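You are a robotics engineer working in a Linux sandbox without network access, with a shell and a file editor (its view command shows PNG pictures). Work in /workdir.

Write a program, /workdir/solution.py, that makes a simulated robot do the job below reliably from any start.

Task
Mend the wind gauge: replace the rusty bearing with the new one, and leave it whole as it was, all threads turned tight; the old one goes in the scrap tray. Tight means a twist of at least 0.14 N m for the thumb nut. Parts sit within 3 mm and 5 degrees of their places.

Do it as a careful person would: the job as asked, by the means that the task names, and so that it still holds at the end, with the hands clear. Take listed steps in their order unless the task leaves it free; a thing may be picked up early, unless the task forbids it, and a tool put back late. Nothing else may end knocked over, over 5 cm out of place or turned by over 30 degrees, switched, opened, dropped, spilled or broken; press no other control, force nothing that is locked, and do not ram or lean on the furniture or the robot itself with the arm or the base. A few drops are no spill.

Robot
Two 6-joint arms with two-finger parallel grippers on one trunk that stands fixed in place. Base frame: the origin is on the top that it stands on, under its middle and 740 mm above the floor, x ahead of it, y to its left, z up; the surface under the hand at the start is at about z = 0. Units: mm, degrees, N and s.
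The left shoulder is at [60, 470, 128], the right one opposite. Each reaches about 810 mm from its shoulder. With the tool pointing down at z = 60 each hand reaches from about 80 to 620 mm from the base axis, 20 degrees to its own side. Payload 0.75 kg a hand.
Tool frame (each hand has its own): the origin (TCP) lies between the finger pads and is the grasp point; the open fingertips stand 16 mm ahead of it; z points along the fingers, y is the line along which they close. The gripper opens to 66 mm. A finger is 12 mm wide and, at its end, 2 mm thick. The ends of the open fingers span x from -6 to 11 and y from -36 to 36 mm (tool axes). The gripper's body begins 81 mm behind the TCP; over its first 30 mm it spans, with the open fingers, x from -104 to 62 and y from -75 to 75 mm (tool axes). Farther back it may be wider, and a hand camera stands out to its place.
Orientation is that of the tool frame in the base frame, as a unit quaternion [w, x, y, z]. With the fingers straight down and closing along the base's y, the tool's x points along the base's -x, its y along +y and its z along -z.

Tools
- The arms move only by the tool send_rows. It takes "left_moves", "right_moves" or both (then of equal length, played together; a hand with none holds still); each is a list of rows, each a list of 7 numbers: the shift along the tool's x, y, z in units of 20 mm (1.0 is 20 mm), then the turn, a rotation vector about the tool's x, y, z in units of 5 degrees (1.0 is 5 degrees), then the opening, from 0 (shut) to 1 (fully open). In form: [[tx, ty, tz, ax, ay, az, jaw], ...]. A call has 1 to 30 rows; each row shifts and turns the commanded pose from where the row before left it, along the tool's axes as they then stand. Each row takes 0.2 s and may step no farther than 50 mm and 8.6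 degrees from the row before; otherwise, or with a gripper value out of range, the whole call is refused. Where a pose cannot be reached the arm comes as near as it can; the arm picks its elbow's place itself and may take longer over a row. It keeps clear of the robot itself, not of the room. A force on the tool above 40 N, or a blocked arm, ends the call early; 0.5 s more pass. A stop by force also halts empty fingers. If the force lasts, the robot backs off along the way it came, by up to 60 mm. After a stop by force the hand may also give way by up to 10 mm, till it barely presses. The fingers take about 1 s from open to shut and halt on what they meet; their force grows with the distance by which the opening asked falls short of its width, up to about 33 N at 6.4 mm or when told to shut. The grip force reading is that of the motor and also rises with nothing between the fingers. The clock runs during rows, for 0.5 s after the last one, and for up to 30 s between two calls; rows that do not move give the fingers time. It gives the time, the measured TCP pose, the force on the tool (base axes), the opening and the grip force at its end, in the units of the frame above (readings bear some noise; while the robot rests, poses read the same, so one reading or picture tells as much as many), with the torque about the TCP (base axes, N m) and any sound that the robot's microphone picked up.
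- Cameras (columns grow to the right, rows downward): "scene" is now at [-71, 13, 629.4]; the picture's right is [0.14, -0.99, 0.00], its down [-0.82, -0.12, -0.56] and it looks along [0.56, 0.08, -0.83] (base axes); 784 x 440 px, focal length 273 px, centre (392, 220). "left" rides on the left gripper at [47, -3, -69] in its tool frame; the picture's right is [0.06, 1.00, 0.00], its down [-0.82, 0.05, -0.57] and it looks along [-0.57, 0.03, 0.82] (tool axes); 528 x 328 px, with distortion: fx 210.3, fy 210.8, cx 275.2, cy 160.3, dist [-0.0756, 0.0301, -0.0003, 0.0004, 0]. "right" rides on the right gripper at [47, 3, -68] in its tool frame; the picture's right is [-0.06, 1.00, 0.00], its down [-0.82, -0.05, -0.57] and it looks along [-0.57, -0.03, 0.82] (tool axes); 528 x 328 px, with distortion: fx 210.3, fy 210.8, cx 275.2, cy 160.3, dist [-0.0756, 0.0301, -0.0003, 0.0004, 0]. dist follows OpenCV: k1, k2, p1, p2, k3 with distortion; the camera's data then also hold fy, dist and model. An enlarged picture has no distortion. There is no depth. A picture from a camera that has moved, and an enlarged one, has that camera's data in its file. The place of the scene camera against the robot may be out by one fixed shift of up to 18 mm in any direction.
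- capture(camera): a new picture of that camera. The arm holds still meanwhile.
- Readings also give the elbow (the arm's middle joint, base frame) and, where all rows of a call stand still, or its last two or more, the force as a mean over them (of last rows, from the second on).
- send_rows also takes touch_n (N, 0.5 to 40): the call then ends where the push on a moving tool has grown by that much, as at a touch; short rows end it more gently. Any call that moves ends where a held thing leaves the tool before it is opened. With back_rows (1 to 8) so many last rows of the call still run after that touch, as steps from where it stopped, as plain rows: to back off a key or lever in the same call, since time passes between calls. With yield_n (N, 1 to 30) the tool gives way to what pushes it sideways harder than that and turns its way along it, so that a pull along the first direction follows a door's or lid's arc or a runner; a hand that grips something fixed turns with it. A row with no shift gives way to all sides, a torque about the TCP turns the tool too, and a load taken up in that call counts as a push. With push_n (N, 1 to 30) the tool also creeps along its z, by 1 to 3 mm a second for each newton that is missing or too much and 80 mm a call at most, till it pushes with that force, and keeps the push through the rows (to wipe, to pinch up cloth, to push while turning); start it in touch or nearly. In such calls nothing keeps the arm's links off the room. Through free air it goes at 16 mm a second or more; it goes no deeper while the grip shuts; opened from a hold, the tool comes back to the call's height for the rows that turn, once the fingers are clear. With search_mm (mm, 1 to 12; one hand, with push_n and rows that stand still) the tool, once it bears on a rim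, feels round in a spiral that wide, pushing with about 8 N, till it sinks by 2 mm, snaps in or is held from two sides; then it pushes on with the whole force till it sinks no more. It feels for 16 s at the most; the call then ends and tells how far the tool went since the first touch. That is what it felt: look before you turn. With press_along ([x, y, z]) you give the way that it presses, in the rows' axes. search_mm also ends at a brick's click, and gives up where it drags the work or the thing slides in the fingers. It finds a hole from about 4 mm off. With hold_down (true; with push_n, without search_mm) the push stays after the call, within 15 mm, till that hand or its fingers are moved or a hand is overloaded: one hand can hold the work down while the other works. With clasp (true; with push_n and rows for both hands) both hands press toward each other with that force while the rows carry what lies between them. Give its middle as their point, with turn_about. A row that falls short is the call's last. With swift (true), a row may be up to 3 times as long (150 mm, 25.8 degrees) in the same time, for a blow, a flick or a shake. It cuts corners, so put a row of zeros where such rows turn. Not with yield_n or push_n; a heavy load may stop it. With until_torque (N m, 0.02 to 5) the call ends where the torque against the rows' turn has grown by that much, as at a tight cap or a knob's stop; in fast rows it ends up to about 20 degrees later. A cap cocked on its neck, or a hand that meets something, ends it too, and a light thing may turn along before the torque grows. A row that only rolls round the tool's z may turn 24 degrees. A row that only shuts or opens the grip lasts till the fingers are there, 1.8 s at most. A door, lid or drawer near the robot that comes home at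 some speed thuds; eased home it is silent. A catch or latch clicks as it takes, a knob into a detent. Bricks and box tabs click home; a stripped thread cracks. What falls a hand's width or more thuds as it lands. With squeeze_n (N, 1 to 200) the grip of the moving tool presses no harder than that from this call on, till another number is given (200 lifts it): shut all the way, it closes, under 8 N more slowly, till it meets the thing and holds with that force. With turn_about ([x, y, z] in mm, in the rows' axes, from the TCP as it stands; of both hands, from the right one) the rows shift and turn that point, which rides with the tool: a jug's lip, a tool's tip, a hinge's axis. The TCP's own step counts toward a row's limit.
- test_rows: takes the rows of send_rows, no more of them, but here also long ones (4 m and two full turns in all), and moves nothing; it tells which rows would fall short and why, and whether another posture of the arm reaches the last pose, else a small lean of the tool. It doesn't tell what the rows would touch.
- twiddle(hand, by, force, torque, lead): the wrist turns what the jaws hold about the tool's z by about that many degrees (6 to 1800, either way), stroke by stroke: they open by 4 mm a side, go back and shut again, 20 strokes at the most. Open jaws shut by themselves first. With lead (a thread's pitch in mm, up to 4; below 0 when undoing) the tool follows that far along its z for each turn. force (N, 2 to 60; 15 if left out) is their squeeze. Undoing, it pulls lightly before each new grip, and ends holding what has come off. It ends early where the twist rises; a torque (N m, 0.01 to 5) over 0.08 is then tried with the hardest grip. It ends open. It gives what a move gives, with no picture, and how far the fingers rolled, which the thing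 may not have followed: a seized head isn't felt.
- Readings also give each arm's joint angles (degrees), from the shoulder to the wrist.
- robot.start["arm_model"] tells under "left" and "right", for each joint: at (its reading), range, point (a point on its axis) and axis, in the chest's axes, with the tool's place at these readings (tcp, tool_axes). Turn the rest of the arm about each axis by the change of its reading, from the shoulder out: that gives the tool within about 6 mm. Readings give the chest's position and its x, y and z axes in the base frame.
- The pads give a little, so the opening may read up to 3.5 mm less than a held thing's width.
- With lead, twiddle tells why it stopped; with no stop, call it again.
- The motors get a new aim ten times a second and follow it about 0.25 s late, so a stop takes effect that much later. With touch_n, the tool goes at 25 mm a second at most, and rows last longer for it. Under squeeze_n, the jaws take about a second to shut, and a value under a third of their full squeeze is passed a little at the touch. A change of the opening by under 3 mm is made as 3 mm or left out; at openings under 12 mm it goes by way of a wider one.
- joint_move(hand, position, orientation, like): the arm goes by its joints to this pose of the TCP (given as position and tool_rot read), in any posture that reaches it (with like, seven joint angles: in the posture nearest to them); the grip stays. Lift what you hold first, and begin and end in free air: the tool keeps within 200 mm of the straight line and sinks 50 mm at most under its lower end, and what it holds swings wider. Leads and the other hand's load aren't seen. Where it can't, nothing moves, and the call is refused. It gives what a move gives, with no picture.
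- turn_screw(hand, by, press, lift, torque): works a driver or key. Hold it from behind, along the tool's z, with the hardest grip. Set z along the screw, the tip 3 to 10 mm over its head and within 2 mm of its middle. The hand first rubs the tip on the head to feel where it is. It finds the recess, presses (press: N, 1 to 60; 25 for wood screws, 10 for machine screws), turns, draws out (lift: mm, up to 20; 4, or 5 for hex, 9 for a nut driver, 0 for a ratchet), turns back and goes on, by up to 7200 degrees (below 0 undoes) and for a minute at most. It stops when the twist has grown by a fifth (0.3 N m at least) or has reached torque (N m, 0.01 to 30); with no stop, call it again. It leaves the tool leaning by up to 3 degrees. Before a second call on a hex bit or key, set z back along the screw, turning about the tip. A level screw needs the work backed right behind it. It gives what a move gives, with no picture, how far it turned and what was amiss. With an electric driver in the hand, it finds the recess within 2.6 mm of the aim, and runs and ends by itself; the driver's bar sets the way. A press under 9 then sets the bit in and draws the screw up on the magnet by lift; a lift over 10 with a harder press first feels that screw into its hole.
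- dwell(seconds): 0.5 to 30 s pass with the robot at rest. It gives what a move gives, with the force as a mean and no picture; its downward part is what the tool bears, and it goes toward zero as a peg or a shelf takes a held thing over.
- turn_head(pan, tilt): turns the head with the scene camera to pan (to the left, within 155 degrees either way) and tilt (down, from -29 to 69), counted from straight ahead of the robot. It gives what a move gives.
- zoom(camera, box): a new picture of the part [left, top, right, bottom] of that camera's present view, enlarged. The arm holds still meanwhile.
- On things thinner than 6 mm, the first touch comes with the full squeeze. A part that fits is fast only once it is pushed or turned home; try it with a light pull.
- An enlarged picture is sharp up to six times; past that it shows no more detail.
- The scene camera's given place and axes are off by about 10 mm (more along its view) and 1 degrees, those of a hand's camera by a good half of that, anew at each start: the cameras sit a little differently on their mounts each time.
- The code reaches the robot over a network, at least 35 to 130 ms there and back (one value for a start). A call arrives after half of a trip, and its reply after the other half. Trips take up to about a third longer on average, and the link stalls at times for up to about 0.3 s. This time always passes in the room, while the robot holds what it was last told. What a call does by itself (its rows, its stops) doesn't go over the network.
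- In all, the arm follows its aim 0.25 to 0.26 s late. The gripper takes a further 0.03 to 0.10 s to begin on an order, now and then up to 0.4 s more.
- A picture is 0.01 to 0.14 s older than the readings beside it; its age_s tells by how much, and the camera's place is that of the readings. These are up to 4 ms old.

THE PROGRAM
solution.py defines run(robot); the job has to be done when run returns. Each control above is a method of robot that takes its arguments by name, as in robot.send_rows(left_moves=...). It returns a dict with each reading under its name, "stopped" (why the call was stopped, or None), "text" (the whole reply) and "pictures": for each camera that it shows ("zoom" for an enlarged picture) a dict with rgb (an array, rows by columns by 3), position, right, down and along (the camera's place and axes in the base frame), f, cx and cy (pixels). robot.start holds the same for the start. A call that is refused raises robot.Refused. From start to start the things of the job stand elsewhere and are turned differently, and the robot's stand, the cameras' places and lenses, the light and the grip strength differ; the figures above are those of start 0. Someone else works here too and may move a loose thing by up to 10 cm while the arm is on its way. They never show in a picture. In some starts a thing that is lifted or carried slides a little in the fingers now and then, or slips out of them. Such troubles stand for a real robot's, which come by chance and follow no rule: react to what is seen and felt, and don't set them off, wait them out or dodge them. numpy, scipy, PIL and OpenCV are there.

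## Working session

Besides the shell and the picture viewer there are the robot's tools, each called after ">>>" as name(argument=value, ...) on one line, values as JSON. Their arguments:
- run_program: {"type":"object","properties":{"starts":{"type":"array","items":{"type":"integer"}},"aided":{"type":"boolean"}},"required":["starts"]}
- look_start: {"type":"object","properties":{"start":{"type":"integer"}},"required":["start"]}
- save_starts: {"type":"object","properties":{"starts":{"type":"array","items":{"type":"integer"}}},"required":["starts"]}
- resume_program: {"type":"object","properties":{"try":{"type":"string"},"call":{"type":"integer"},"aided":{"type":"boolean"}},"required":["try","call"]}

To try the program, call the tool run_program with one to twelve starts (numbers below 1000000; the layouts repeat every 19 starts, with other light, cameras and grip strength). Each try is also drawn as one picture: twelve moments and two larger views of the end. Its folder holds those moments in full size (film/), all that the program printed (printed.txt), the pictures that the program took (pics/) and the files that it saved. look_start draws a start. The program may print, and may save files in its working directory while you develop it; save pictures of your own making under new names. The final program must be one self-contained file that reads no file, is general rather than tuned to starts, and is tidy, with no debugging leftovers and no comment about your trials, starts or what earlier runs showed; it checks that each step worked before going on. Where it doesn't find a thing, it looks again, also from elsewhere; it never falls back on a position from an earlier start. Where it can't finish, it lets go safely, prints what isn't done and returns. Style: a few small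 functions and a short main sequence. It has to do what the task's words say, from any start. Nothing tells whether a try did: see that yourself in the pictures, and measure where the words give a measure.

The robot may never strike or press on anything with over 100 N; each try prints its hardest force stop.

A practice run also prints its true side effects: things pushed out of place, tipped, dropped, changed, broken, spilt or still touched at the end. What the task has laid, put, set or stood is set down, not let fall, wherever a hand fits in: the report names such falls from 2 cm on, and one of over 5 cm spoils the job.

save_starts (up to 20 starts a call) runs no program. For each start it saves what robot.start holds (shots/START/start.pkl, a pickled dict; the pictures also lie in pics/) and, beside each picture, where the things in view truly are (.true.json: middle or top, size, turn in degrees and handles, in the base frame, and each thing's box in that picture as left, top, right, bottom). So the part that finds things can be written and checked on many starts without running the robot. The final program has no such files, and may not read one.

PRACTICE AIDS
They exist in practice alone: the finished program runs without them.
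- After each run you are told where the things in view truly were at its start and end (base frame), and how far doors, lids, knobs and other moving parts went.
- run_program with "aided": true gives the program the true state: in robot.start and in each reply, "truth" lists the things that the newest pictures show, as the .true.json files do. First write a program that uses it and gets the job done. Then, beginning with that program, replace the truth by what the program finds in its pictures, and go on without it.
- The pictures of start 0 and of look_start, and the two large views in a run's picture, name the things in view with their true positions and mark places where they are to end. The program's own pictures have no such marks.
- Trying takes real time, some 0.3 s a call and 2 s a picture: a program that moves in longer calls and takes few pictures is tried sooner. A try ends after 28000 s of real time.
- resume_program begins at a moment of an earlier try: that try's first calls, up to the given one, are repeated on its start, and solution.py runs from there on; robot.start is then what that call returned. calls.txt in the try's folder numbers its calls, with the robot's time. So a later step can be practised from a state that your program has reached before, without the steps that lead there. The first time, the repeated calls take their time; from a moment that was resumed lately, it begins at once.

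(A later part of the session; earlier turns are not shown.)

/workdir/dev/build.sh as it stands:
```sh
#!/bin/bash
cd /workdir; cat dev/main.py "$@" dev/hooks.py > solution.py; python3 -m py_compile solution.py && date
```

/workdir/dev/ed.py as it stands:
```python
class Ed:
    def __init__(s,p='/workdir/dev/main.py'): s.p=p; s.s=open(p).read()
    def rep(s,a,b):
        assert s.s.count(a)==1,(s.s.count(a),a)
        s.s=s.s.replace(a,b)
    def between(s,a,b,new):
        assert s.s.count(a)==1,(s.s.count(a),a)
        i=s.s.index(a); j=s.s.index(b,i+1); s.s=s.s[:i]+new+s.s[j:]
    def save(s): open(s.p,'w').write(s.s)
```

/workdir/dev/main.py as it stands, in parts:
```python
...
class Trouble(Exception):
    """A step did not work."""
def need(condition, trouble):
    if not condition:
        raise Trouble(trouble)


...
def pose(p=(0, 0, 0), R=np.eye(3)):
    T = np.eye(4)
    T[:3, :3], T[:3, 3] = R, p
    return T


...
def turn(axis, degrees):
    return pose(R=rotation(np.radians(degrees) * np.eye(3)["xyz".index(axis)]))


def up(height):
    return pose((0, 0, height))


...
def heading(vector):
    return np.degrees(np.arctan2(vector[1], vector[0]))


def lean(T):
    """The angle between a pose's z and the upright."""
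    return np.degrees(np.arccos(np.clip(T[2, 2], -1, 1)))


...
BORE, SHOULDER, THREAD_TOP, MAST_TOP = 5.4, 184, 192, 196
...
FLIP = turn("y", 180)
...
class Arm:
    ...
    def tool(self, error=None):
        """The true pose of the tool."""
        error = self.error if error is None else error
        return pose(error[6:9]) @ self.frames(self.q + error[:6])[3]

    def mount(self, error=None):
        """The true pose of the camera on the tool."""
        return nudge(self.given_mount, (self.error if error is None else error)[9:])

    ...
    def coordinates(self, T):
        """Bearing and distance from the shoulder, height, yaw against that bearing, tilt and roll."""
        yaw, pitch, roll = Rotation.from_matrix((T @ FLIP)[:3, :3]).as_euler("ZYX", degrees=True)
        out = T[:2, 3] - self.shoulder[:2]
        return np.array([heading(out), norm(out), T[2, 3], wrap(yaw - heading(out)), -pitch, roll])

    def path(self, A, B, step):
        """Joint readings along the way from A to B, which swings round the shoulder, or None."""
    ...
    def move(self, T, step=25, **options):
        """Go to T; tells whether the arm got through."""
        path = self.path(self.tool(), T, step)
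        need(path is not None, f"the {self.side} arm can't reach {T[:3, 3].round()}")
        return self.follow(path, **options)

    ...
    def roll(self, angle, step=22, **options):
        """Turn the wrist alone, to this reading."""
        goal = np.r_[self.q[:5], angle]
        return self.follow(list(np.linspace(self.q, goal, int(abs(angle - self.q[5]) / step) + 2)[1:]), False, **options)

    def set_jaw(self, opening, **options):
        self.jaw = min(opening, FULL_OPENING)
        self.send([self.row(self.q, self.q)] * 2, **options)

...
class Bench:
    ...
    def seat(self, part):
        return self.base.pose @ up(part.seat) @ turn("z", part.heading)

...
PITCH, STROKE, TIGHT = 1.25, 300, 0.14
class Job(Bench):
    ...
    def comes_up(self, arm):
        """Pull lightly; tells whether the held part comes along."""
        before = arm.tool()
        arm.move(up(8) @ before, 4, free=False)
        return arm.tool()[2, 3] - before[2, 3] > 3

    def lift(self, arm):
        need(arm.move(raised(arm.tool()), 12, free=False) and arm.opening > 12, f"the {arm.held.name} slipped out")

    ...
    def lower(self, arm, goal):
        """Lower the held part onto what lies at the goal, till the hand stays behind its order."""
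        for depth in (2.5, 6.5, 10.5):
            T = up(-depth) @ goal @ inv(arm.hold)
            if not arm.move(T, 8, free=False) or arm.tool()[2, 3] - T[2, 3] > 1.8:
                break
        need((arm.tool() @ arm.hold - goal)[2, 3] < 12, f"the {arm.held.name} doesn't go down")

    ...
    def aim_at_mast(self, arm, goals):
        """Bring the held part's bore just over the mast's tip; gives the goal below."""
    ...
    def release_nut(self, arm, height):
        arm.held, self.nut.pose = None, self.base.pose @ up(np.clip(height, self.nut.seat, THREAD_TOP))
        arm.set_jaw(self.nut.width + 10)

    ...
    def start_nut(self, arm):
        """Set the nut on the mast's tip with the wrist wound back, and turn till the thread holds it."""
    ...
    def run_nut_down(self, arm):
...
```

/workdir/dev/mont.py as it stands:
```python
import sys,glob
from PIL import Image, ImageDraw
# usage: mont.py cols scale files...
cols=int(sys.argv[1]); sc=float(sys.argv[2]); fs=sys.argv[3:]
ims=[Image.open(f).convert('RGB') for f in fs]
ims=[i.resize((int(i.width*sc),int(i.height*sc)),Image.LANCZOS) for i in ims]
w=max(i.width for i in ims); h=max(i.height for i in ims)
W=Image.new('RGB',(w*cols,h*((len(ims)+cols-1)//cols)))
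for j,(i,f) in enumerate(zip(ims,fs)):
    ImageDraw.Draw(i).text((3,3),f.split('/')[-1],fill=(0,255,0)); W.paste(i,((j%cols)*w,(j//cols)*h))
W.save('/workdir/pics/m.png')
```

```bash
cd /workdir && python3 - <<'E'
import sys; sys.path.insert(0,'dev')
from ed import Ed
e=Ed()
e.rep('''        """Find how the part sits in the fingers, where it may have slid."""''','''        """Find how the part sits in the fingers, where it may have slid; the nut's lobes blur a small tilt."""''')
e.rep('''            arm.hold = arm.mount() @ fit.pose
''','''            hold = arm.mount() @ fit.pose
            blurred = part is self.nut and lean(inv(arm.hold) @ hold) < 6
            arm.hold = pose(hold[:3, 3], arm.hold[:3, :3]) if blurred else hold
''')
e.between("    def start_nut(self, arm):","    def run_nut_down(self, arm):",'''    def start_nut(self, arm):
        """Set the nut on the mast's tip with the wrist wound back, and turn till the thread holds it."""
        yaw = arm.coordinates(self.base.pose @ FLIP)[0] + STROKE / 2 - heading(-inv(arm.hold)[:2, 0])
        goals = [(pose(self.seat(self.nut)[:3, 3]) @ turn("z", yaw - less), less) for less in (0, 20)]
        for _ in range(4):
            need(lean(arm.hold @ FLIP) < 4, "the nut sits askew in the fingers")
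            self.lower(arm, up(THREAD_TOP - self.nut.seat) @ self.aim_at_mast(arm, goals))
            if (arm.tool() @ arm.hold)[2, 3] < THREAD_TOP + 2.5 and lean(arm.tool()) > 176:
                arm.roll(STROKE / 2, 10)
                if not self.comes_up(arm):
                    return self.release_nut(arm, THREAD_TOP - PITCH * STROKE / 360)
            self.lift(arm)
        raise Trouble("the nut doesn't take the thread")

''')
e.save()
E
grep -E "vane|fit" runs/023_start54/log.txt | awk '/==== vane home/{f=1} f' | grep -E "orange\+brass q|done" | head -12 | cut -c1-120; awk '/==== vane home/{f=1} f' runs/023_start60/log.txt | awk '/> slide_on/{g=1} g' | grep -v fit | sed -n '14,32p' | cut -c1-150
```

```text
[589s c369]   fit101 orange+brass q=0.85 c=0.86 d=[-0.    0.29 -0.45  0.    0.    0.01] |z|=0.2
[592s c371]   fit102 orange+brass q=0.82 c=0.89 d=[-0.51  0.34 -0.37 -0.    0.    0.04] |z|=0.4
[603s c378]   fit103 orange+brass q=0.80 c=0.91 d=[-0.66  0.61  0.31 -0.24 -0.   -0.22] |z|=0.8
[606s c381]   fit104 orange+brass q=0.76 c=0.89 d=[-0.17  0.06 -0.14 -0.02 -0.1  -0.49] |z|=0.2
[611s c387]   fit107 orange+brass q=0.79 c=0.88 d=[-0.06 -0.01 -0.02 -0.07  0.08  0.06] |z|=0.1
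[629s c401]   fit109 orange+brass q=0.82 c=0.84 d=[ 0.06  0.39 -1.02  0.   -0.   -4.78] |z|=1.6
[632s c406]   fit111 orange+brass q=0.80 c=0.81 d=[-0.26 -0.22 -0.25 -0.    0.    0.08] |z|=0.6
[642s c412]   fit112 orange+brass q=0.79 c=0.89 d=[-1.58  0.72  1.8   0.04 -0.22  0.08] |z|=1.7
[644s c415]   fit113 orange+brass q=0.77 c=0.89 d=[-0.11  0.13  0.03  0.25  0.25  0.08] |z|=0.3
[651s c423]   fit116 orange+brass q=0.78 c=0.90 d=[-0.05  0.02 -0.04  0.08 -0.07  0.07] |z|=0.1
[664s c432]   fit118 orange+brass q=0.81 c=0.83 d=[-0.23 -0.   -1.1   0.   -0.   -0.03] |z|=1.1
[664s c432] done vane [226.95  14.42  72.9 ] -89.7 truth ([226.0, 16.0, 97.0], -90.0, 0)
[531s c359] hold True [ 0.15  0.29  0.49 -0.25  0.25  0.61] o 29.9 truth ([226.0, 117.0, 229.0], -90.0, 0)
[533s c360]   move l [-66.1 387.8 223.1   4.4  30.3   0.1] miss [ 0.84  1.33 -1.  ] 0.6deg F [ 1.2 -0.7  3.6] o29.9 
[534s c361]   move l [-66.1 387.8 223.1   4.4  30.3   0.1] miss [-0.53  0.09 -1.29] 0.3deg F [0.8 0.  2.7] o29.9 
[535s c362]   move l [-66.1 387.8 223.1   4.4  30.3   0.1] miss [0.68 1.12 2.63] 0.9deg F [ 0.3 -0.3 -5.5] o29.9 
[536s c363]   move l [-66.1 387.8 223.1   4.4  30.3   0.1] miss [-0.82 -0.77 -0.43] 0.4deg F [-2.1  7.1 -4.5] o29.9 
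[537s c364]   move l [-66.1 387.8 223.1   4.4  30.3   0.1] miss [-0.72 -0.62  1.93] 0.5deg F [-1.2 -1.9 -4.4] o29.9 
[538s c365]   move l [-66.1 387.8 223.1   4.4  30.3   0.1] miss [-0.12  0.47 -3.34] 0.4deg F [ 2.7 -0.2  5.3] o29.9 
[539s c366]   move l [-66.1 387.8 211.1   4.4  30.3   0.1] miss [ 0.11 -1.2  -1.43] 0.3deg F [-2.2 -0.5  1.4] o29.9 
[541s c367]   move l [-66.1 387.8 199.1   4.4  30.3   0.1] miss [ 1.27 -0.78  0.5 ] 0.7deg F [-1.6 -3.5  3.9] o29.6 
[544s c368]   move l [-66.1 387.8 101.1   4.4  30.3   0.1] miss [ 0.46 -0.86 -1.34] 0.3deg F [ 2.6 -0.5  3.3] o29.2 
[544s c368] > lower left 
[545s c369]   move l [-66.1 387.8  94.6   4.4  30.3   0.1] miss [ 0.88 -1.4   2.04] 0.1deg F [-1.   5.3 13. ] o28.9 
[545s c369] > let_go left 
[549s c371]   move l [-66.  389.5 136.8   4.   30.4   0.6] miss [-0.09 -3.79  3.3 ] 1.1deg F [ 0.2  0.2 -6.4] o42.2 
[549s c375] plan left tilt 30 [218.98 112.27  73.64] -> [219.09 112.28  74.  ] shunned 0 rest 0->0 cpu 0.1
[549s c375] > reach_for left vane
[552s c376]   move l [-66.1 388.2 147.2   9.6  30.   -0. ] miss [ 2.07 -0.94  1.18] 0.4deg F [ 1.8 -0.2 -5. ] o56.1 
[555s c379]   move l [-66.1 388.1  97.2   9.6  30.   -0. ] miss [-0.88  0.86 -1.38] 0.3deg F [ 1.4 -0.7  4.6] o56.1 
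[556s c380]   move l [-66.1 388.1  97.2   9.6  30.   -0. ] miss [ 0.4   0.12 -0.69] 0.2deg F [-1.7  8.2 -0.3] o56.1 
```

```bash
cd /workdir && python3 - <<'E'
import sys; sys.path.insert(0,'dev')
from ed import Ed
e=Ed()
e.rep('''            need(lean(arm.hold @ FLIP) < 4, "the nut sits askew in the fingers")
            self.lower(arm, up(THREAD_TOP - self.nut.seat) @ self.aim_at_mast(arm, goals))
            if (arm.tool() @ arm.hold)[2, 3] < THREAD_TOP + 2.5 and lean(arm.tool()) > 176:
''','''            goal = self.aim_at_mast(arm, goals)
            need(lean(arm.hold @ FLIP) < 4, "the nut sits askew in the fingers")
            self.lower(arm, up(THREAD_TOP - self.nut.seat) @ goal)
            if (arm.tool() @ arm.hold)[2, 3] < THREAD_TOP + 2.5:
''')
e.rep("        arm.set_jaw(part.width + 10)\n        arm.move(up(25","        arm.set_jaw(arm.gap)\n        arm.move(up(25")
e.save()
E
dev/build.sh
```

```text
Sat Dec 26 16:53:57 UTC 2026
```

>>> run_program(starts=[1007,1009,1012,1016,1023,1030,1040,1046,1052,1056,1060,1063], aided=true)

```text
start 1007: the program ran to its end; ended at 904 s after 563 calls; force stops 0; side effects: none; picture: runs/025_start1007/film.png
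truly, at the start (base frame, mm): new bearing middle [34.0, 307.0, 7.0], turned 136.0 degrees; wind vane middle [276.0, 166.0, 97.0], turned -90.0 degrees; long spacer middle [276.0, 160.0, 114.0], turned -90.0 degrees; brass bush middle [276.0, 160.0, 136.0], turned -90.0 degrees; cup rotor middle [274.0, 145.0, 162.0], turned -90.0 degrees; rain hood middle [276.0, 160.0, 174.0], turned -90.0 degrees; thumb nut middle [276.0, 160.0, 192.0], turned -90.0 degrees; rusty bearing middle [276.0, 160.0, 67.0], turned -90.0 degrees; scrap tray top [226.0, -170.0, 4.0], turned -90.0 degrees; leaflet middle [520.0, 423.0, 133.0], turned -75.0 degrees; scrap tray middle [226.0, -170.0, 15.0], turned -90.0 degrees
truly, at the end (base frame, mm): new bearing middle [276.0, 159.0, 67.0], turned -104.0 degrees; wind vane middle [276.0, 166.0, 97.0], turned -89.0 degrees; long spacer middle [276.0, 160.0, 114.0], turned -73.0 degrees; brass bush middle [276.0, 159.0, 136.0], turned -100.0 degrees; cup rotor middle [274.0, 145.0, 162.0], turned -90.0 degrees; rain hood middle [276.0, 160.0, 174.0], turned -63.0 degrees; thumb nut middle [276.0, 160.0, 192.0], turned 139.0 degrees; rusty bearing middle [228.0, -169.0, 11.0], turned 23.0 degrees; scrap tray top [226.0, -170.0, 4.0], turned -90.0 degrees; leaflet middle [520.0, 423.0, 133.0], turned -75.0 degrees
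[894s] The wind gauge is mended.

start 1009: the program ran to its end; ended at 1118 s after 699 calls; force stops 0; side effects: none; picture: runs/025_start1009/film.png
truly, at the start (base frame, mm): new bearing middle [75.0, 272.0, 7.0], turned 36.0 degrees; wind vane middle [226.0, 166.0, 97.0], turned -90.0 degrees; long spacer middle [226.0, 160.0, 114.0], turned -90.0 degrees; brass bush middle [226.0, 160.0, 136.0], turned -90.0 degrees; cup rotor middle [224.0, 145.0, 162.0], turned -90.0 degrees; rain hood middle [226.0, 160.0, 174.0], turned -90.0 degrees; thumb nut middle [226.0, 160.0, 192.0], turned -90.0 degrees; rusty bearing middle [226.0, 160.0, 67.0], turned -90.0 degrees; scrap tray top [176.0, -170.0, 4.0], turned -90.0 degrees; leaflet middle [485.0, 425.0, 133.0], turned -81.0 degrees
truly, at the end (base frame, mm): new bearing middle [226.0, 160.0, 67.0], turned 128.0 degrees; wind vane middle [226.0, 166.0, 97.0], turned -90.0 degrees; long spacer middle [226.0, 159.0, 114.0], turned -60.0 degrees; brass bush middle [226.0, 160.0, 136.0], turned 28.0 degrees; cup rotor middle [223.0, 144.0, 162.0], turned -93.0 degrees; rain hood middle [226.0, 160.0, 174.0], turned -30.0 degrees; thumb nut middle [226.0, 160.0, 192.0], turned 150.0 degrees; rusty bearing middle [177.0, -176.0, 11.0], turned -8.0 degrees; scrap tray top [176.0, -177.0, 4.0], turned -90.0 degrees; leaflet middle [485.0, 425.0, 133.0], turned -81.0 degrees
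[408s] Starting over: the rusty bearing slipped out.
[634s] Starting over: the bush slipped out.
[1108s] The wind gauge is mended.

start 1012: the program ran to its end; ended at 1059 s after 623 calls; force stops 0; side effects: none; picture: runs/025_start1012/film.png
truly, at the start (base frame, mm): new bearing middle [57.0, 278.0, 7.0], turned -73.0 degrees; wind vane middle [226.0, 66.0, 97.0], turned -90.0 degrees; long spacer middle [226.0, 60.0, 114.0], turned -90.0 degrees; brass bush middle [226.0, 60.0, 136.0], turned -90.0 degrees; cup rotor middle [224.0, 45.0, 162.0], turned -90.0 degrees; rain hood middle [226.0, 60.0, 174.0], turned -90.0 degrees; thumb nut middle [226.0, 60.0, 192.0], turned -90.0 degrees; rusty bearing middle [226.0, 60.0, 67.0], turned -90.0 degrees; scrap tray top [176.0, -270.0, 4.0], turned -90.0 degrees; scrap tray middle [176.0, -270.0, 15.0], turned -90.0 degrees; leaflet middle [392.0, 515.0, 133.0], turned -93.0 degrees
truly, at the end (base frame, mm): new bearing middle [226.0, 60.0, 67.0], turned 80.0 degrees; wind vane middle [226.0, 66.0, 97.0], turned -90.0 degrees; long spacer middle [226.0, 60.0, 114.0], turned -84.0 degrees; brass bush middle [226.0, 61.0, 136.0], turned -46.0 degrees; cup rotor middle [224.0, 45.0, 162.0], turned -89.0 degrees; rain hood middle [226.0, 60.0, 174.0], turned -56.0 degrees; thumb nut middle [226.0, 60.0, 192.0], turned 146.0 degrees; rusty bearing middle [177.0, -269.0, 11.0], turned 10.0 degrees; scrap tray top [176.0, -270.0, 4.0], turned -90.0 degrees; leaflet middle [392.0, 515.0, 133.0], turned -93.0 degrees; scrap tray middle [176.0, -270.0, 15.0], turned -90.0 degrees
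[1047s] The wind gauge is mended.

start 1016: the program ran to its end; ended at 1007 s after 665 calls; force stops 0; side effects: none; picture: runs/025_start1016/film.png
truly, at the start (base frame, mm): new bearing middle [142.0, 289.0, 7.0], turned 145.0 degrees; wind vane middle [326.0, -34.0, 97.0], turned -90.0 degrees; long spacer middle [326.0, -40.0, 114.0], turned -90.0 degrees; brass bush middle [326.0, -40.0, 136.0], turned -90.0 degrees; cup rotor middle [324.0, -55.0, 162.0], turned -90.0 degrees; rain hood middle [326.0, -40.0, 174.0], turned -90.0 degrees; thumb nut middle [326.0, -40.0, 192.0], turned -90.0 degrees; rusty bearing middle [326.0, -40.0, 67.0], turned -90.0 degrees; scrap tray top [276.0, -370.0, 4.0], turned -90.0 degrees; leaflet middle [510.0, 403.0, 133.0], turned -81.0 degrees; scrap tray middle [276.0, -370.0, 15.0], turned -90.0 degrees
truly, at the end (base frame, mm): new bearing middle [326.0, -40.0, 67.0], turned -172.0 degrees; wind vane middle [326.0, -34.0, 97.0], turned -90.0 degrees; long spacer middle [326.0, -39.0, 114.0], turned -71.0 degrees; brass bush middle [327.0, -40.0, 136.0], turned -101.0 degrees; cup rotor middle [324.0, -55.0, 162.0], turned -90.0 degrees; rain hood middle [326.0, -40.0, 174.0], turned -53.0 degrees; thumb nut middle [326.0, -40.0, 192.0], turned -6.0 degrees; rusty bearing middle [279.0, -377.0, 11.0], turned -141.0 degrees; scrap tray top [278.0, -377.0, 4.0], turned -89.0 degrees; scrap tray middle [278.0, -377.0, 15.0], turned -89.0 degrees; leaflet middle [510.0, 403.0, 133.0], turned -81.0 degrees
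[995s] The wind gauge is mended.

start 1023: the program ran to its end; ended at 472 s after 233 calls; force stops 0; side effects: none; picture: runs/025_start1023/film.png
truly, at the start (base frame, mm): new bearing middle [129.0, 256.0, 7.0], turned -90.0 degrees; wind vane middle [226.0, 16.0, 97.0], turned -90.0 degrees; long spacer middle [226.0, 10.0, 114.0], turned -90.0 degrees; brass bush middle [226.0, 10.0, 136.0], turned -90.0 degrees; cup rotor middle [224.0, -5.0, 162.0], turned -90.0 degrees; rain hood middle [226.0, 10.0, 174.0], turned -90.0 degrees; thumb nut middle [226.0, 10.0, 192.0], turned -90.0 degrees; rusty bearing middle [226.0, 10.0, 67.0], turned -90.0 degrees; scrap tray top [176.0, -320.0, 4.0], turned -90.0 degrees; scrap tray middle [176.0, -320.0, 15.0], turned -90.0 degrees; leaflet middle [440.0, 367.0, 133.0], turned -94.0 degrees
truly, at the end (base frame, mm): new bearing middle [129.0, 256.0, 7.0], turned -90.0 degrees; wind vane middle [226.0, 16.0, 97.0], turned -90.0 degrees; long spacer middle [226.0, 10.0, 114.0], turned -90.0 degrees; brass bush middle [226.0, 10.0, 136.0], turned -90.0 degrees; cup rotor middle [224.0, -5.0, 162.0], turned -90.0 degrees; rain hood middle [226.0, 10.0, 174.0], turned -90.0 degrees; thumb nut middle [226.0, 10.0, 192.0], turned -90.0 degrees; rusty bearing middle [226.0, 10.0, 67.0], turned -90.0 degrees; scrap tray top [176.0, -320.0, 4.0], turned -90.0 degrees; leaflet middle [440.0, 367.0, 133.0], turned -94.0 degrees; scrap tray middle [176.0, -320.0, 15.0], turned -90.0 degrees
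[111s] Starting over: the nut isn't where it was.
[139s] Starting over: the nut isn't where it was.
[169s] Starting over: the nut isn't where it was.
[198s] Starting over: the nut isn't where it was.
[229s] Starting over: the nut isn't where it was.
[263s] Starting over: the nut isn't where it was.
[292s] Starting over: the nut isn't where it was.
[328s] Starting over: the nut isn't where it was.
[359s] Starting over: the nut isn't where it was.
[392s] Starting over: the nut isn't where it was.
[426s] Starting over: the nut isn't where it was.
[460s] Starting over: the nut isn't where it was.
[460s] Giving up: the nut can't be moved to its place. Not done: take off the nut, take off the hood, take off the rotor, take off the bush, take off the spacer, take off the vane, put the rusty bearing in its place, put the new bearing in its place, put the vane in its place, put the spacer in its place, put the bush in its place, put the rotor in its place, put the hood in its place, put the nut in its place.

start 1030: the program ran to its end; ended at 961 s after 609 calls; force stops 0; side effects: none; picture: runs/025_start1030/film.png
truly, at the start (base frame, mm): new bearing middle [185.0, 314.0, 7.0], turned -170.0 degrees; wind vane middle [276.0, 116.0, 97.0], turned -90.0 degrees; long spacer middle [276.0, 110.0, 114.0], turned -90.0 degrees; brass bush middle [276.0, 110.0, 136.0], turned -90.0 degrees; cup rotor middle [274.0, 95.0, 162.0], turned -90.0 degrees; rain hood middle [276.0, 110.0, 174.0], turned -90.0 degrees; thumb nut middle [276.0, 110.0, 192.0], turned -90.0 degrees; rusty bearing middle [276.0, 110.0, 67.0], turned -90.0 degrees; scrap tray top [226.0, -220.0, 4.0], turned -90.0 degrees; leaflet middle [478.0, 513.0, 133.0], turned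 -87.0 degrees; scrap tray middle [226.0, -220.0, 15.0], turned -90.0 degrees
truly, at the end (base frame, mm): new bearing middle [276.0, 110.0, 67.0], turned -109.0 degrees; wind vane middle [276.0, 115.0, 97.0], turned -90.0 degrees; long spacer middle [277.0, 110.0, 114.0], turned -60.0 degrees; brass bush middle [276.0, 110.0, 136.0], turned -90.0 degrees; cup rotor middle [274.0, 94.0, 162.0], turned -90.0 degrees; rain hood middle [276.0, 110.0, 174.0], turned -19.0 degrees; thumb nut middle [276.0, 110.0, 192.0], turned 142.0 degrees; rusty bearing middle [227.0, -226.0, 11.0], turned 25.0 degrees; scrap tray top [225.0, -226.0, 4.0], turned -90.0 degrees; leaflet middle [478.0, 513.0, 133.0], turned -87.0 degrees; scrap tray middle [225.0, -226.0, 15.0], turned -90.0 degrees
[950s] The wind gauge is mended.

start 1040: the program ran to its end; ended at 973 s after 610 calls; force stops 0; side effects: none; picture: runs/025_start1040/film.png
truly, at the start (base frame, mm): new bearing middle [103.0, 301.0, 7.0], turned -24.0 degrees; wind vane middle [326.0, 66.0, 97.0], turned -90.0 degrees; long spacer middle [326.0, 60.0, 114.0], turned -90.0 degrees; brass bush middle [326.0, 60.0, 136.0], turned -90.0 degrees; cup rotor middle [324.0, 45.0, 162.0], turned -90.0 degrees; rain hood middle [326.0, 60.0, 174.0], turned -90.0 degrees; thumb nut middle [326.0, 60.0, 192.0], turned -90.0 degrees; rusty bearing middle [326.0, 60.0, 67.0], turned -90.0 degrees; scrap tray top [276.0, -270.0, 4.0], turned -90.0 degrees; scrap tray middle [276.0, -270.0, 15.0], turned -90.0 degrees
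truly, at the end (base frame, mm): new bearing middle [326.0, 60.0, 67.0], turned 97.0 degrees; wind vane middle [326.0, 66.0, 97.0], turned -90.0 degrees; long spacer middle [327.0, 60.0, 114.0], turned -83.0 degrees; brass bush middle [326.0, 59.0, 136.0], turned -80.0 degrees; cup rotor middle [324.0, 45.0, 162.0], turned -90.0 degrees; rain hood middle [326.0, 60.0, 174.0], turned -20.0 degrees; thumb nut middle [326.0, 60.0, 192.0], turned 137.0 degrees; rusty bearing middle [274.0, -277.0, 11.0], turned -141.0 degrees; scrap tray top [276.0, -278.0, 4.0], turned -90.0 degrees; leaflet middle [522.0, 489.0, 133.0], turned -97.0 degrees; scrap tray middle [276.0, -278.0, 15.0], turned -90.0 degrees
[961s] The wind gauge is mended.

start 1046: the program ran to its end; ended at 1169 s after 734 calls; force stops 0; side effects: none; picture: runs/025_start1046/film.png
truly, at the start (base frame, mm): new bearing middle [261.0, 274.0, 7.0], turned -24.0 degrees; wind vane middle [226.0, 66.0, 97.0], turned -90.0 degrees; long spacer middle [226.0, 60.0, 114.0], turned -90.0 degrees; brass bush middle [226.0, 60.0, 136.0], turned -90.0 degrees; cup rotor middle [224.0, 45.0, 162.0], turned -90.0 degrees; rain hood middle [226.0, 60.0, 174.0], turned -90.0 degrees; thumb nut middle [226.0, 60.0, 192.0], turned -90.0 degrees; rusty bearing middle [226.0, 60.0, 67.0], turned -90.0 degrees; scrap tray top [176.0, -270.0, 4.0], turned -90.0 degrees; scrap tray middle [176.0, -270.0, 15.0], turned -90.0 degrees; leaflet middle [465.0, 438.0, 133.0], turned -95.0 degrees
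truly, at the end (base frame, mm): new bearing middle [226.0, 60.0, 67.0], turned -13.0 degrees; wind vane middle [226.0, 66.0, 97.0], turned -90.0 degrees; long spacer middle [226.0, 60.0, 114.0], turned -83.0 degrees; brass bush middle [226.0, 60.0, 136.0], turned -60.0 degrees; cup rotor middle [224.0, 44.0, 162.0], turned -90.0 degrees; rain hood middle [226.0, 60.0, 174.0], turned -60.0 degrees; thumb nut middle [226.0, 60.0, 192.0], turned 123.0 degrees; rusty bearing middle [185.0, -270.0, 11.0], turned 13.0 degrees; scrap tray top [176.0, -270.0, 4.0], turned -90.0 degrees; leaflet middle [465.0, 438.0, 133.0], turned -95.0 degrees; scrap tray middle [176.0, -270.0, 15.0], turned -90.0 degrees
[370s] Starting over: the bush slipped out.
[1157s] The wind gauge is mended.

start 1052: the program ran to its end; ended at 1113 s after 695 calls; force stops 0; side effects: none; picture: runs/025_start1052/film.png
truly, at the start (base frame, mm): new bearing middle [169.0, 380.0, 7.0], turned -35.0 degrees; wind vane middle [226.0, 66.0, 97.0], turned -90.0 degrees; long spacer middle [226.0, 60.0, 114.0], turned -90.0 degrees; brass bush middle [226.0, 60.0, 136.0], turned -90.0 degrees; cup rotor middle [224.0, 45.0, 162.0], turned -90.0 degrees; rain hood middle [226.0, 60.0, 174.0], turned -90.0 degrees; thumb nut middle [226.0, 60.0, 192.0], turned -90.0 degrees; rusty bearing middle [226.0, 60.0, 67.0], turned -90.0 degrees; scrap tray top [176.0, -270.0, 4.0], turned -90.0 degrees; leaflet middle [419.0, 496.0, 133.0], turned -80.0 degrees; scrap tray middle [176.0, -270.0, 15.0], turned -90.0 degrees
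truly, at the end (base frame, mm): new bearing middle [227.0, 60.0, 67.0], turned 32.0 degrees; wind vane middle [226.0, 66.0, 97.0], turned -90.0 degrees; long spacer middle [226.0, 60.0, 114.0], turned -69.0 degrees; brass bush middle [226.0, 60.0, 136.0], turned -48.0 degrees; cup rotor middle [224.0, 45.0, 162.0], turned -91.0 degrees; rain hood middle [226.0, 60.0, 174.0], turned -13.0 degrees; thumb nut middle [226.0, 60.0, 192.0], turned 132.0 degrees; rusty bearing middle [183.0, -278.0, 11.0], turned 12.0 degrees; scrap tray top [174.0, -279.0, 4.0], turned -90.0 degrees; leaflet middle [419.0, 496.0, 133.0], turned -80.0 degrees; scrap tray middle [174.0, -279.0, 15.0], turned -90.0 degrees
[485s] Starting over: the left arm was stopped.
[772s] Starting over: the rotor slipped out.
[1102s] The wind gauge is mended.

start 1056: the program ran to its end; ended at 877 s after 592 calls; force stops 0; side effects: none; picture: runs/025_start1056/film.png
truly, at the start (base frame, mm): new bearing middle [233.0, 248.0, 7.0], turned 80.0 degrees; wind vane middle [226.0, 116.0, 97.0], turned -90.0 degrees; long spacer middle [226.0, 110.0, 114.0], turned -90.0 degrees; brass bush middle [226.0, 110.0, 136.0], turned -90.0 degrees; cup rotor middle [224.0, 95.0, 162.0], turned -90.0 degrees; rain hood middle [226.0, 110.0, 174.0], turned -90.0 degrees; thumb nut middle [226.0, 110.0, 192.0], turned -90.0 degrees; rusty bearing middle [226.0, 110.0, 67.0], turned -90.0 degrees; scrap tray top [176.0, -220.0, 4.0], turned -90.0 degrees; leaflet middle [436.0, 494.0, 133.0], turned -79.0 degrees; scrap tray middle [176.0, -220.0, 15.0], turned -90.0 degrees
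truly, at the end (base frame, mm): new bearing middle [226.0, 110.0, 67.0], turned 135.0 degrees; wind vane middle [226.0, 116.0, 97.0], turned -90.0 degrees; long spacer middle [226.0, 110.0, 114.0], turned -86.0 degrees; brass bush middle [226.0, 110.0, 136.0], turned -84.0 degrees; cup rotor middle [223.0, 94.0, 162.0], turned -91.0 degrees; rain hood middle [226.0, 109.0, 174.0], turned -80.0 degrees; thumb nut middle [226.0, 110.0, 192.0], turned 151.0 degrees; rusty bearing middle [181.0, -231.0, 11.0], turned 11.0 degrees; scrap tray top [176.0, -232.0, 4.0], turned -90.0 degrees; leaflet middle [436.0, 494.0, 133.0], turned -79.0 degrees; scrap tray middle [176.0, -232.0, 15.0], turned -90.0 degrees
[867s] The wind gauge is mended.

start 1060: the program ran to its end; ended at 921 s after 599 calls; force stops 0; side effects: none; picture: runs/025_start1060/film.png
truly, at the start (base frame, mm): new bearing middle [139.0, 344.0, 7.0], turned -160.0 degrees; wind vane middle [276.0, 116.0, 97.0], turned -90.0 degrees; long spacer middle [276.0, 110.0, 114.0], turned -90.0 degrees; brass bush middle [276.0, 110.0, 136.0], turned -90.0 degrees; cup rotor middle [274.0, 95.0, 162.0], turned -90.0 degrees; rain hood middle [276.0, 110.0, 174.0], turned -90.0 degrees; thumb nut middle [276.0, 110.0, 192.0], turned -90.0 degrees; rusty bearing middle [276.0, 110.0, 67.0], turned -90.0 degrees; scrap tray top [226.0, -220.0, 4.0], turned -90.0 degrees; scrap tray middle [226.0, -220.0, 15.0], turned -90.0 degrees; leaflet middle [515.0, 467.0, 133.0], turned -79.0 degrees
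truly, at the end (base frame, mm): new bearing middle [276.0, 110.0, 67.0], turned 17.0 degrees; wind vane middle [276.0, 115.0, 97.0], turned -90.0 degrees; long spacer middle [277.0, 110.0, 114.0], turned -69.0 degrees; brass bush middle [276.0, 110.0, 136.0], turned -110.0 degrees; cup rotor middle [274.0, 94.0, 162.0], turned -89.0 degrees; rain hood middle [276.0, 109.0, 174.0], turned -61.0 degrees; thumb nut middle [276.0, 110.0, 192.0], turned 148.0 degrees; rusty bearing middle [229.0, -218.0, 11.0], turned -141.0 degrees; scrap tray top [226.0, -220.0, 4.0], turned -90.0 degrees; leaflet middle [515.0, 467.0, 133.0], turned -79.0 degrees; scrap tray middle [226.0, -220.0, 15.0], turned -90.0 degrees
[911s] The wind gauge is mended.

start 1063: the program ran to its end; ended at 898 s after 587 calls; force stops 0; side effects: none; picture: runs/025_start1063/film.png
truly, at the start (base frame, mm): new bearing middle [147.0, 166.0, 7.0], turned 104.0 degrees; wind vane middle [276.0, 116.0, 97.0], turned -90.0 degrees; long spacer middle [276.0, 110.0, 114.0], turned -90.0 degrees; brass bush middle [276.0, 110.0, 136.0], turned -90.0 degrees; cup rotor middle [274.0, 95.0, 162.0], turned -90.0 degrees; rain hood middle [276.0, 110.0, 174.0], turned -90.0 degrees; thumb nut middle [276.0, 110.0, 192.0], turned -90.0 degrees; rusty bearing middle [276.0, 110.0, 67.0], turned -90.0 degrees; scrap tray top [226.0, -220.0, 4.0], turned -90.0 degrees; scrap tray middle [226.0, -220.0, 15.0], turned -90.0 degrees; leaflet middle [498.0, 442.0, 133.0], turned -82.0 degrees
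truly, at the end (base frame, mm): new bearing middle [276.0, 110.0, 67.0], turned 154.0 degrees; wind vane middle [276.0, 116.0, 97.0], turned -90.0 degrees; long spacer middle [276.0, 110.0, 114.0], turned -73.0 degrees; brass bush middle [276.0, 110.0, 136.0], turned -112.0 degrees; cup rotor middle [274.0, 94.0, 162.0], turned -90.0 degrees; rain hood middle [276.0, 110.0, 174.0], turned -71.0 degrees; thumb nut middle [276.0, 110.0, 192.0], turned 159.0 degrees; rusty bearing middle [225.0, -229.0, 11.0], turned 12.0 degrees; scrap tray top [223.0, -228.0, 4.0], turned -90.0 degrees; leaflet middle [498.0, 442.0, 133.0], turned -82.0 degrees; scrap tray middle [223.0, -228.0, 15.0], turned -90.0 degrees
[888s] The wind gauge is mended.
```

```bash
cd /workdir; grep -E "fit|PRINT|plan|> cal" runs/025_start1023/log.txt | cut -c1-140 | head -42; awk '/> set_in_tray/{f=1} /done rusty/{f=0} f' runs/025_start1056/log.txt | cut -c1-150
```

```text
[14s c9]   fit0 blue+white+steel+rust+orange+b q=0.75 c=0.76 d=[-11.64   1.67  18.19   0.2    0.52   0.  ] |z|=1.8
[14s c12]   fit1 orange+brass q=0.73 c=0.78 d=[-0.06 -0.54  0.2  -0.   -0.   -0.34] |z|=0.4
[14s c14]   fit2 black q=0.85 c=0.75 d=[ 0.48 -0.13  0.04  0.    0.    0.22] |z|=0.3
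[14s c14] > calibrate right
[27s c16]   fit3 None q=0.94 c=1.00 d=[ 3.29  7.68 -4.99 -0.1   0.41 -0.48] |z|=2.2
[27s c17]   fit4 blue+white+steel+rust+orange+b q=0.66 c=0.75 d=[ 18.75 -16.63  -8.43  -2.38  -0.24  -1.28] |z|=1.2
[32s c19]   fit5 blue+white+steel+rust+orange+b q=0.67 c=0.80 d=[-4.26  3.06  0.23  0.39  0.85  3.43] |z|=2.3
[38s c21]   fit6 blue+white+steel+rust+orange+b q=0.51 c=0.67 d=[-0.58  4.5   2.48  0.51  0.11 -0.11] |z|=2.1
[44s c23]   fit7 blue+white+steel+rust+orange+b q=0.63 c=0.71 d=[ 1.56 -0.84 -0.56 -0.07 -0.06 -0.05] |z|=1.5
[53s c27]   fit8 red q=0.54 c=0.77 d=[  6.    -1.88  -2.27   0.    -0.   -10.24] |z|=2.0
[53s c28]   fit9 red q=0.11 c=0.40 d=[ 5.54  3.36 -0.47 -0.    0.   13.4 ] |z|=2.0
[53s c29]   fit10 red q=0.10 c=0.10 d=[ 5.75  4.79 -0.43  0.   -0.   20.34] |z|=2.8
[53s c30]   fit11 red q=0.05 c=0.12 d=[ 6.1   4.68 -0.62  0.    0.    6.07] |z|=1.5
[53s c31]   fit12 red q=0.06 c=0.08 d=[-0.65 -4.46  0.11  0.    0.    1.51] |z|=0.8
[53s c31] > calibrate left
[66s c33]   fit13 None q=0.94 c=1.00 d=[ 6.47 -4.42 -6.68  0.54 -0.13 -0.02] |z|=1.9
[66s c34]   fit14 blue+white+steel+rust+orange+b q=0.70 c=0.71 d=[-12.13  -5.85  -2.35  -0.71   1.61  -0.04] |z|=0.8
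[71s c36]   fit15 blue+white+steel+rust+orange+b q=0.66 c=0.55 d=[-2.21  2.13  1.75 -0.05  0.26 -0.61] |z|=2.2
[78s c38]   fit16 blue+white+steel+rust+orange+b q=0.75 c=0.75 d=[ 1.24 -0.96  0.85 -0.17 -0.02  0.43] |z|=1.0
[83s c40]   fit17 blue+white+steel+rust+orange+b q=0.76 c=0.73 d=[ 1.51  0.03  1.29 -0.04 -0.19 -0.2 ] |z|=1.2
[83s c41]   fit18 orange+brass q=0.70 c=0.75 d=[ 0.    0.33  0.11  0.   -0.    0.51] |z|=0.5
[83s c42]   fit19 black q=0.77 c=0.68 d=[-0.8  -0.92  0.95 -0.    0.    0.78] |z|=2.2
[83s c44]   fit20 steel+seal q=0.67 c=0.84 d=[-2.23 -2.04  0.63  0.    0.   -0.  ] |z|=0.6
[83s c44]   fit21 steel+seal q=0.28 c=1.00 d=[  0.31  -4.1   -2.63 -21.26  -0.     0.  ] |z|=1.3
[83s c44]   fit22 steel+seal q=0.29 c=1.00 d=[ 0.09 -0.56 -1.83 -8.5  -0.   -0.  ] |z|=0.5
[83s c44]   fit23 steel+seal q=0.34 c=1.00 d=[ 0.37  3.35 -3.21 14.08 -0.   -0.  ] |z|=1.1
[83s c44]   fit24 steel+seal q=0.17 c=0.07 d=[-0.49 -8.84 -0.82 -1.15 -0.   -0.  ] |z|=1.5
[83s c44]   fit25 steel+seal q=0.26 c=0.70 d=[  0.06  -2.23   2.05 -36.21   0.     0.  ] |z|=1.9
[83s c44]   fit26 steel+seal q=0.27 c=0.76 d=[  0.13  -1.41   1.61 -14.57   0.    -0.  ] |z|=0.8
[83s c44]   fit27 steel+seal q=0.25 c=0.77 d=[ 0.08  2.99  1.74 28.38  0.   -0.  ] |z|=1.5
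[83s c44]   fit28 steel+seal q=0.25 c=0.72 d=[ 0.04 -1.76  1.3  -4.83 -0.    0.  ] |z|=0.4
[103s c48] plan right tilt 0 [227.44   8.52 184.  ] -> [ 440. -360.    0.] shunned 0 rest 0->0 cpu 0.8
[111s c51]   fit29 blue+white+steel+rust+orange+b q=0.50 c=0.67 d=[0.17 0.62 0.51 0.05 0.09 0.14] |z|=0.6
[111s c51] PRINT Starting over: the nut isn't where it was.
[122s c56]   fit30 red q=0.53 c=0.89 d=[ 0.08  0.08  0.06 -0.    0.    0.  ] |z|=0.1
[122s c56]   fit31 red q=0.55 c=0.87 d=[-1.84  0.13 -1.19 -0.    0.    0.  ] |z|=1.5
[122s c56]   fit32 red q=0.64 c=0.85 d=[-3.63  0.2  -2.58 -0.    0.    0.  ] |z|=3.0
[122s c58]   fit33 red q=0.54 c=0.77 d=[  5.93  -1.93  -2.37   0.     0.   -10.24] |z|=2.0
[122s c59]   fit34 red q=0.11 c=0.40 d=[ 5.31  3.12 -0.44 -0.   -0.   13.57] |z|=2.0
[122s c60]   fit35 red q=0.09 c=0.10 d=[ 6.32  6.07 -0.52  0.   -0.   18.84] |z|=2.8
[122s c61]   fit36 red q=0.06 c=0.14 d=[ 9.33  4.48 -0.93  0.    0.    6.15] |z|=1.9
[122s c62]   fit37 red q=0.04 c=0.06 d=[-3.79 12.93  0.28  0.   -0.   14.24] |z|=2.9
[386s c243] > set_in_tray right
[386s c243] > hover right  
[390s c245]   move r [ 62.4 279.7 230.  117.5  30.3  -0.1] miss [ 0.63  0.67 -2.46] 0.7deg F [4.7 7.8 1.8] o33.3 
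[392s c246]   move r [ 62.4 279.7  88.2 117.5  30.3  -0.1] miss [0.05 0.62 0.52] 0.8deg F [1.4 1.  2.9] o33.3 
[392s c247]   fit63 rust q=0.74 c=0.42 d=[-0.02 -0.26 -0.06  0.   -0.1   0.  ] |z|=0.2
[392s c247] hold True [ 0.37  1.61  4.49 -0.23  0.06 -0.11] o 33.3 truth ([175.0, -221.0, 79.0], 10.0, 1)
[392s c248]   fit64 red q=0.60 c=0.70 d=[ 2.09 -5.51  1.04 -0.   -0.    0.47] |z|=0.9
[392s c248] > set_down right 
[392s c248] > hover right  
[395s c250]   move r [ 61.7 284.   49.4 118.6  30.2  -0. ] miss [-0.67  1.31  0.13] 0.1deg F [0.9 1.9 3. ] o33.3 
[395s c251]   fit65 rust q=0.86 c=0.40 d=[ 0.01  0.07 -0.01  0.11 -0.03  0.  ] |z|=0.1
[395s c251] hold True [ 0.38  1.67  4.48 -0.12  0.03 -0.11] o 33.3 truth ([180.0, -218.0, 40.0], 11.0, 0)
[396s c252]   move r [ 61.7 284.   29.4 118.6  30.1  -0. ] miss [-0.74  0.86 -0.12] 0.3deg F [1.2 2.1 2.8] o33.3 
[396s c252] > lower right 
[397s c253]   move r [ 61.7 284.   16.9 118.6  30.1  -0. ] miss [0.66 0.83 5.66] 0.6deg F [ 2.2 -0.1 17.7] o33.3 
[397s c253] > let_go right 
[401s c255]   move r [ 61.7 285.1  62.9 118.5  30.6  -0.5] miss [-0.41 -0.1   0.68] 0.2deg F [-1.7 -0.8 -5.5] o59.4 
[401s c256]   fit66 rust q=0.78 c=0.51 d=[-10.48   1.5    0.92  -0.     0.    -0.  ] |z|=3.6
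```

```bash
cd /workdir && grep -E "fit.*blue" runs/025_start1023/log.txt | cut -c1-120 | tail -12; python3 dev/mont.py 2 1.5 runs/025_start1023/fit006.jpg runs/025_start1023/fit029.jpg; grep -h -E "fit.* blue" runs/02[235]_*/log.txt | grep -v 1023 | awk '{split($5,a,"="); print int(a[2]*20)/20}' | sort -n | uniq -c
```

```text
[111s c51]   fit29 blue+white+steel+rust+orange+b q=0.50 c=0.67 d=[0.17 0.62 0.51 0.05 0.09 0.14] |z|=0.6
[139s c66]   fit38 blue+white+steel+rust+orange+b q=0.55 c=0.71 d=[-0.08 -0.56  1.09 -0.16  0.07  0.06] |z|=0.9
[169s c82]   fit48 blue+white+steel+rust+orange+b q=0.46 c=0.68 d=[-0.33  0.03 -1.49 -0.14  0.1   0.05] |z|=0.8
[198s c96]   fit57 blue+white+steel+rust+orange+b q=0.59 c=0.68 d=[-0.81  1.2  -3.56 -0.32  0.43  0.25] |z|=2.2
[229s c111]   fit67 blue+white+steel+rust+orange+b q=0.64 c=0.78 d=[ 0.24 -1.42 -0.48 -0.3   0.13 -0.1 ] |z|=1.2
[263s c129]   fit77 blue+white+steel+rust+orange+b q=0.68 c=0.72 d=[-0.34  0.91  0.4   0.06  0.06 -0.03] |z|=0.6
[292s c145]   fit87 blue+white+steel+rust+orange+b q=0.76 c=0.64 d=[-1.3  -0.12 -0.12 -0.18  0.18  0.13] |z|=1.2
[328s c164]   fit97 blue+white+steel+rust+orange+b q=0.68 c=0.74 d=[ 0.11  0.3  -0.19  0.07 -0.01  0.01] |z|=0.2
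[359s c179]   fit107 blue+white+steel+rust+orange+b q=0.78 c=0.76 d=[ 0.83 -0.96  0.54 -0.06  0.08 -0.1 ] |z|=1.2
[392s c196]   fit117 blue+white+steel+rust+orange+b q=0.76 c=0.71 d=[-0.13  0.73  0.39 -0.01  0.03  0.02] |z|=0.8
[426s c213]   fit127 blue+white+steel+rust+orange+b q=0.68 c=0.66 d=[-0.83 -0.02  0.46 -0.01 -0.03 -0.03] |z|=0.7
[460s c230]   fit137 blue+white+steel+rust+orange+b q=0.73 c=0.71 d=[ 0.13 -0.33 -0.34  0.    0.03  0.  ] |z|=0.4
      2 0.45
      3 0.5
      4 0.55
     13 0.6
     35 0.65
    163 0.7
    420 0.75
    358 0.8
     85 0.85
     11 0.9
```

View /workdir/pics/m.png

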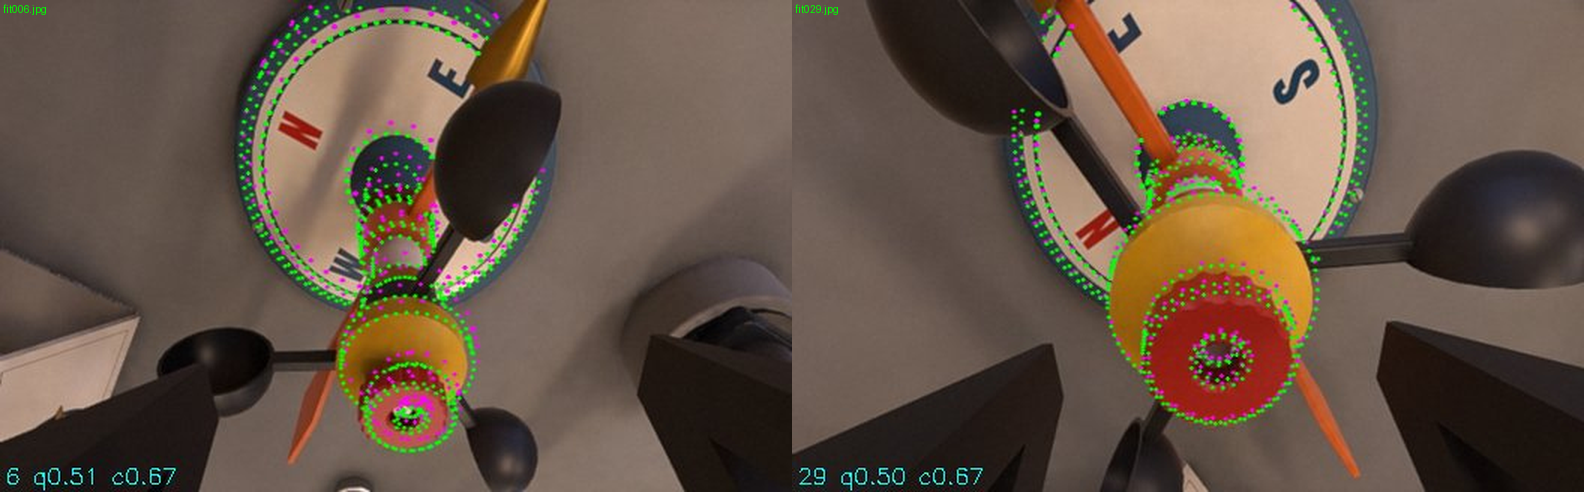

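```bash
cd /workdir && awk '/c51\] PRINT/{f=1} f' runs/025_start1023/log.txt | grep -E "plan|fit.* red q=0.[4-9]|PRINT|blue" | grep -v "10.2[0-9]\]" | cut -c1-120 | sed -n '4,32p'; grep -E "fit.* blue.* q=0.(4|5)" runs/02[235]_*/log.txt | grep -v 1023 | cut -c1-150
```

```text
[122s c56]   fit32 red q=0.64 c=0.85 d=[-3.63  0.2  -2.58 -0.    0.    0.  ] |z|=3.0
[122s c64] plan right tilt 0 [223.81   8.71 189.42] -> [ 440. -330.    0.] shunned 2 rest 0->0 cpu 0.7
[139s c66]   fit38 blue+white+steel+rust+orange+b q=0.55 c=0.71 d=[-0.08 -0.56  1.09 -0.16  0.07  0.06] |z|=0.9
[139s c67] PRINT Starting over: the nut isn't where it was.
[151s c71]   fit40 red q=0.54 c=0.89 d=[ 0.08  0.07  0.07 -0.    0.    0.  ] |z|=0.1
[151s c71]   fit41 red q=0.56 c=0.88 d=[-1.83  0.12 -1.19 -0.    0.   -0.  ] |z|=1.5
[151s c71]   fit42 red q=0.62 c=0.85 d=[-3.63  0.2  -2.56 -0.    0.    0.  ] |z|=3.0
[151s c79] plan right tilt 0 [223.81   8.72 189.44] -> [ 440. -360.    0.] shunned 4 rest 0->0 cpu 0.8
[169s c82]   fit48 blue+white+steel+rust+orange+b q=0.46 c=0.68 d=[-0.33  0.03 -1.49 -0.14  0.1   0.05] |z|=0.8
[169s c82] PRINT Starting over: the nut isn't where it was.
[180s c86]   fit49 red q=0.54 c=0.89 d=[ 0.09  0.09  0.06 -0.    0.    0.  ] |z|=0.1
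[180s c86]   fit50 red q=0.56 c=0.87 d=[-1.85  0.13 -1.17 -0.    0.    0.  ] |z|=1.5
[180s c86]   fit51 red q=0.63 c=0.85 d=[-3.63  0.21 -2.58 -0.    0.    0.  ] |z|=3.0
[180s c94] plan right tilt 0 [223.81   8.72 189.42] -> [ 410. -360.    0.] shunned 6 rest 0->0 cpu 0.9
[198s c96]   fit57 blue+white+steel+rust+orange+b q=0.59 c=0.68 d=[-0.81  1.2  -3.56 -0.32  0.43  0.25] |z|=2.2
[198s c97] PRINT Starting over: the nut isn't where it was.
[211s c101]   fit59 red q=0.53 c=0.89 d=[ 0.06  0.09  0.07 -0.    0.    0.  ] |z|=0.1
[211s c101]   fit60 red q=0.57 c=0.87 d=[-1.85  0.12 -1.17 -0.    0.   -0.  ] |z|=1.5
[211s c101]   fit61 red q=0.62 c=0.85 d=[-3.62  0.21 -2.56 -0.    0.    0.  ] |z|=3.0
[211s c109] plan right tilt 0 [223.82   8.72 189.44] -> [ 440. -300.    0.] shunned 8 rest 0->0 cpu 0.8
[229s c111]   fit67 blue+white+steel+rust+orange+b q=0.64 c=0.78 d=[ 0.24 -1.42 -0.48 -0.3   0.13 -0.1 ] |z|=1.2
[229s c112] PRINT Starting over: the nut isn't where it was.
[243s c117]   fit69 red q=0.53 c=0.89 d=[ 0.09  0.08  0.04 -0.    0.    0.  ] |z|=0.1
[243s c117]   fit70 red q=0.54 c=0.87 d=[-1.82  0.15 -1.2  -0.    0.    0.  ] |z|=1.5
[243s c117]   fit71 red q=0.63 c=0.85 d=[-3.64  0.2  -2.58 -0.    0.    0.  ] |z|=3.0
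[243s c125] plan left tilt 0 [223.8    8.72 189.42] -> [230. 210.   0.] shunned 0 rest 0->0 cpu 0.8
[263s c129]   fit77 blue+white+steel+rust+orange+b q=0.68 c=0.72 d=[-0.34  0.91  0.4   0.06  0.06 -0.03] |z|=0.6
[263s c130] PRINT Starting over: the nut isn't where it was.
[274s c134]   fit79 red q=0.54 c=0.89 d=[ 0.08  0.07  0.07 -0.    0.    0.  ] |z|=0.1
runs/023_start54/log.txt:[606s c382]   fit105 blue+white+steel q=0.58 c=0.99 d=[-0.16  2.16  4.93  0.47 -0.19  0.09] |z|=1.2
runs/023_start55/log.txt:[32s c20]   fit6 blue+white+steel+rust+orange+b q=0.49 c=0.70 d=[-0.02  0.95  0.95  0.19 -0.01  0.1 ] |z|=0.5
runs/023_start62/log.txt:[762s c475]   fit123 blue+white+steel+orange+brass+ q=0.59 c=0.71 d=[ 0.05 -0.14  0.48 -0.03 -0.01  0.  ] |z|=0.5
runs/025_start1063/log.txt:[508s c331]   fit81 blue+white+steel q=0.54 c=0.91 d=[-0.79 -0.7   0.18 -0.07  0.04  0.03] |z|=3.1
```

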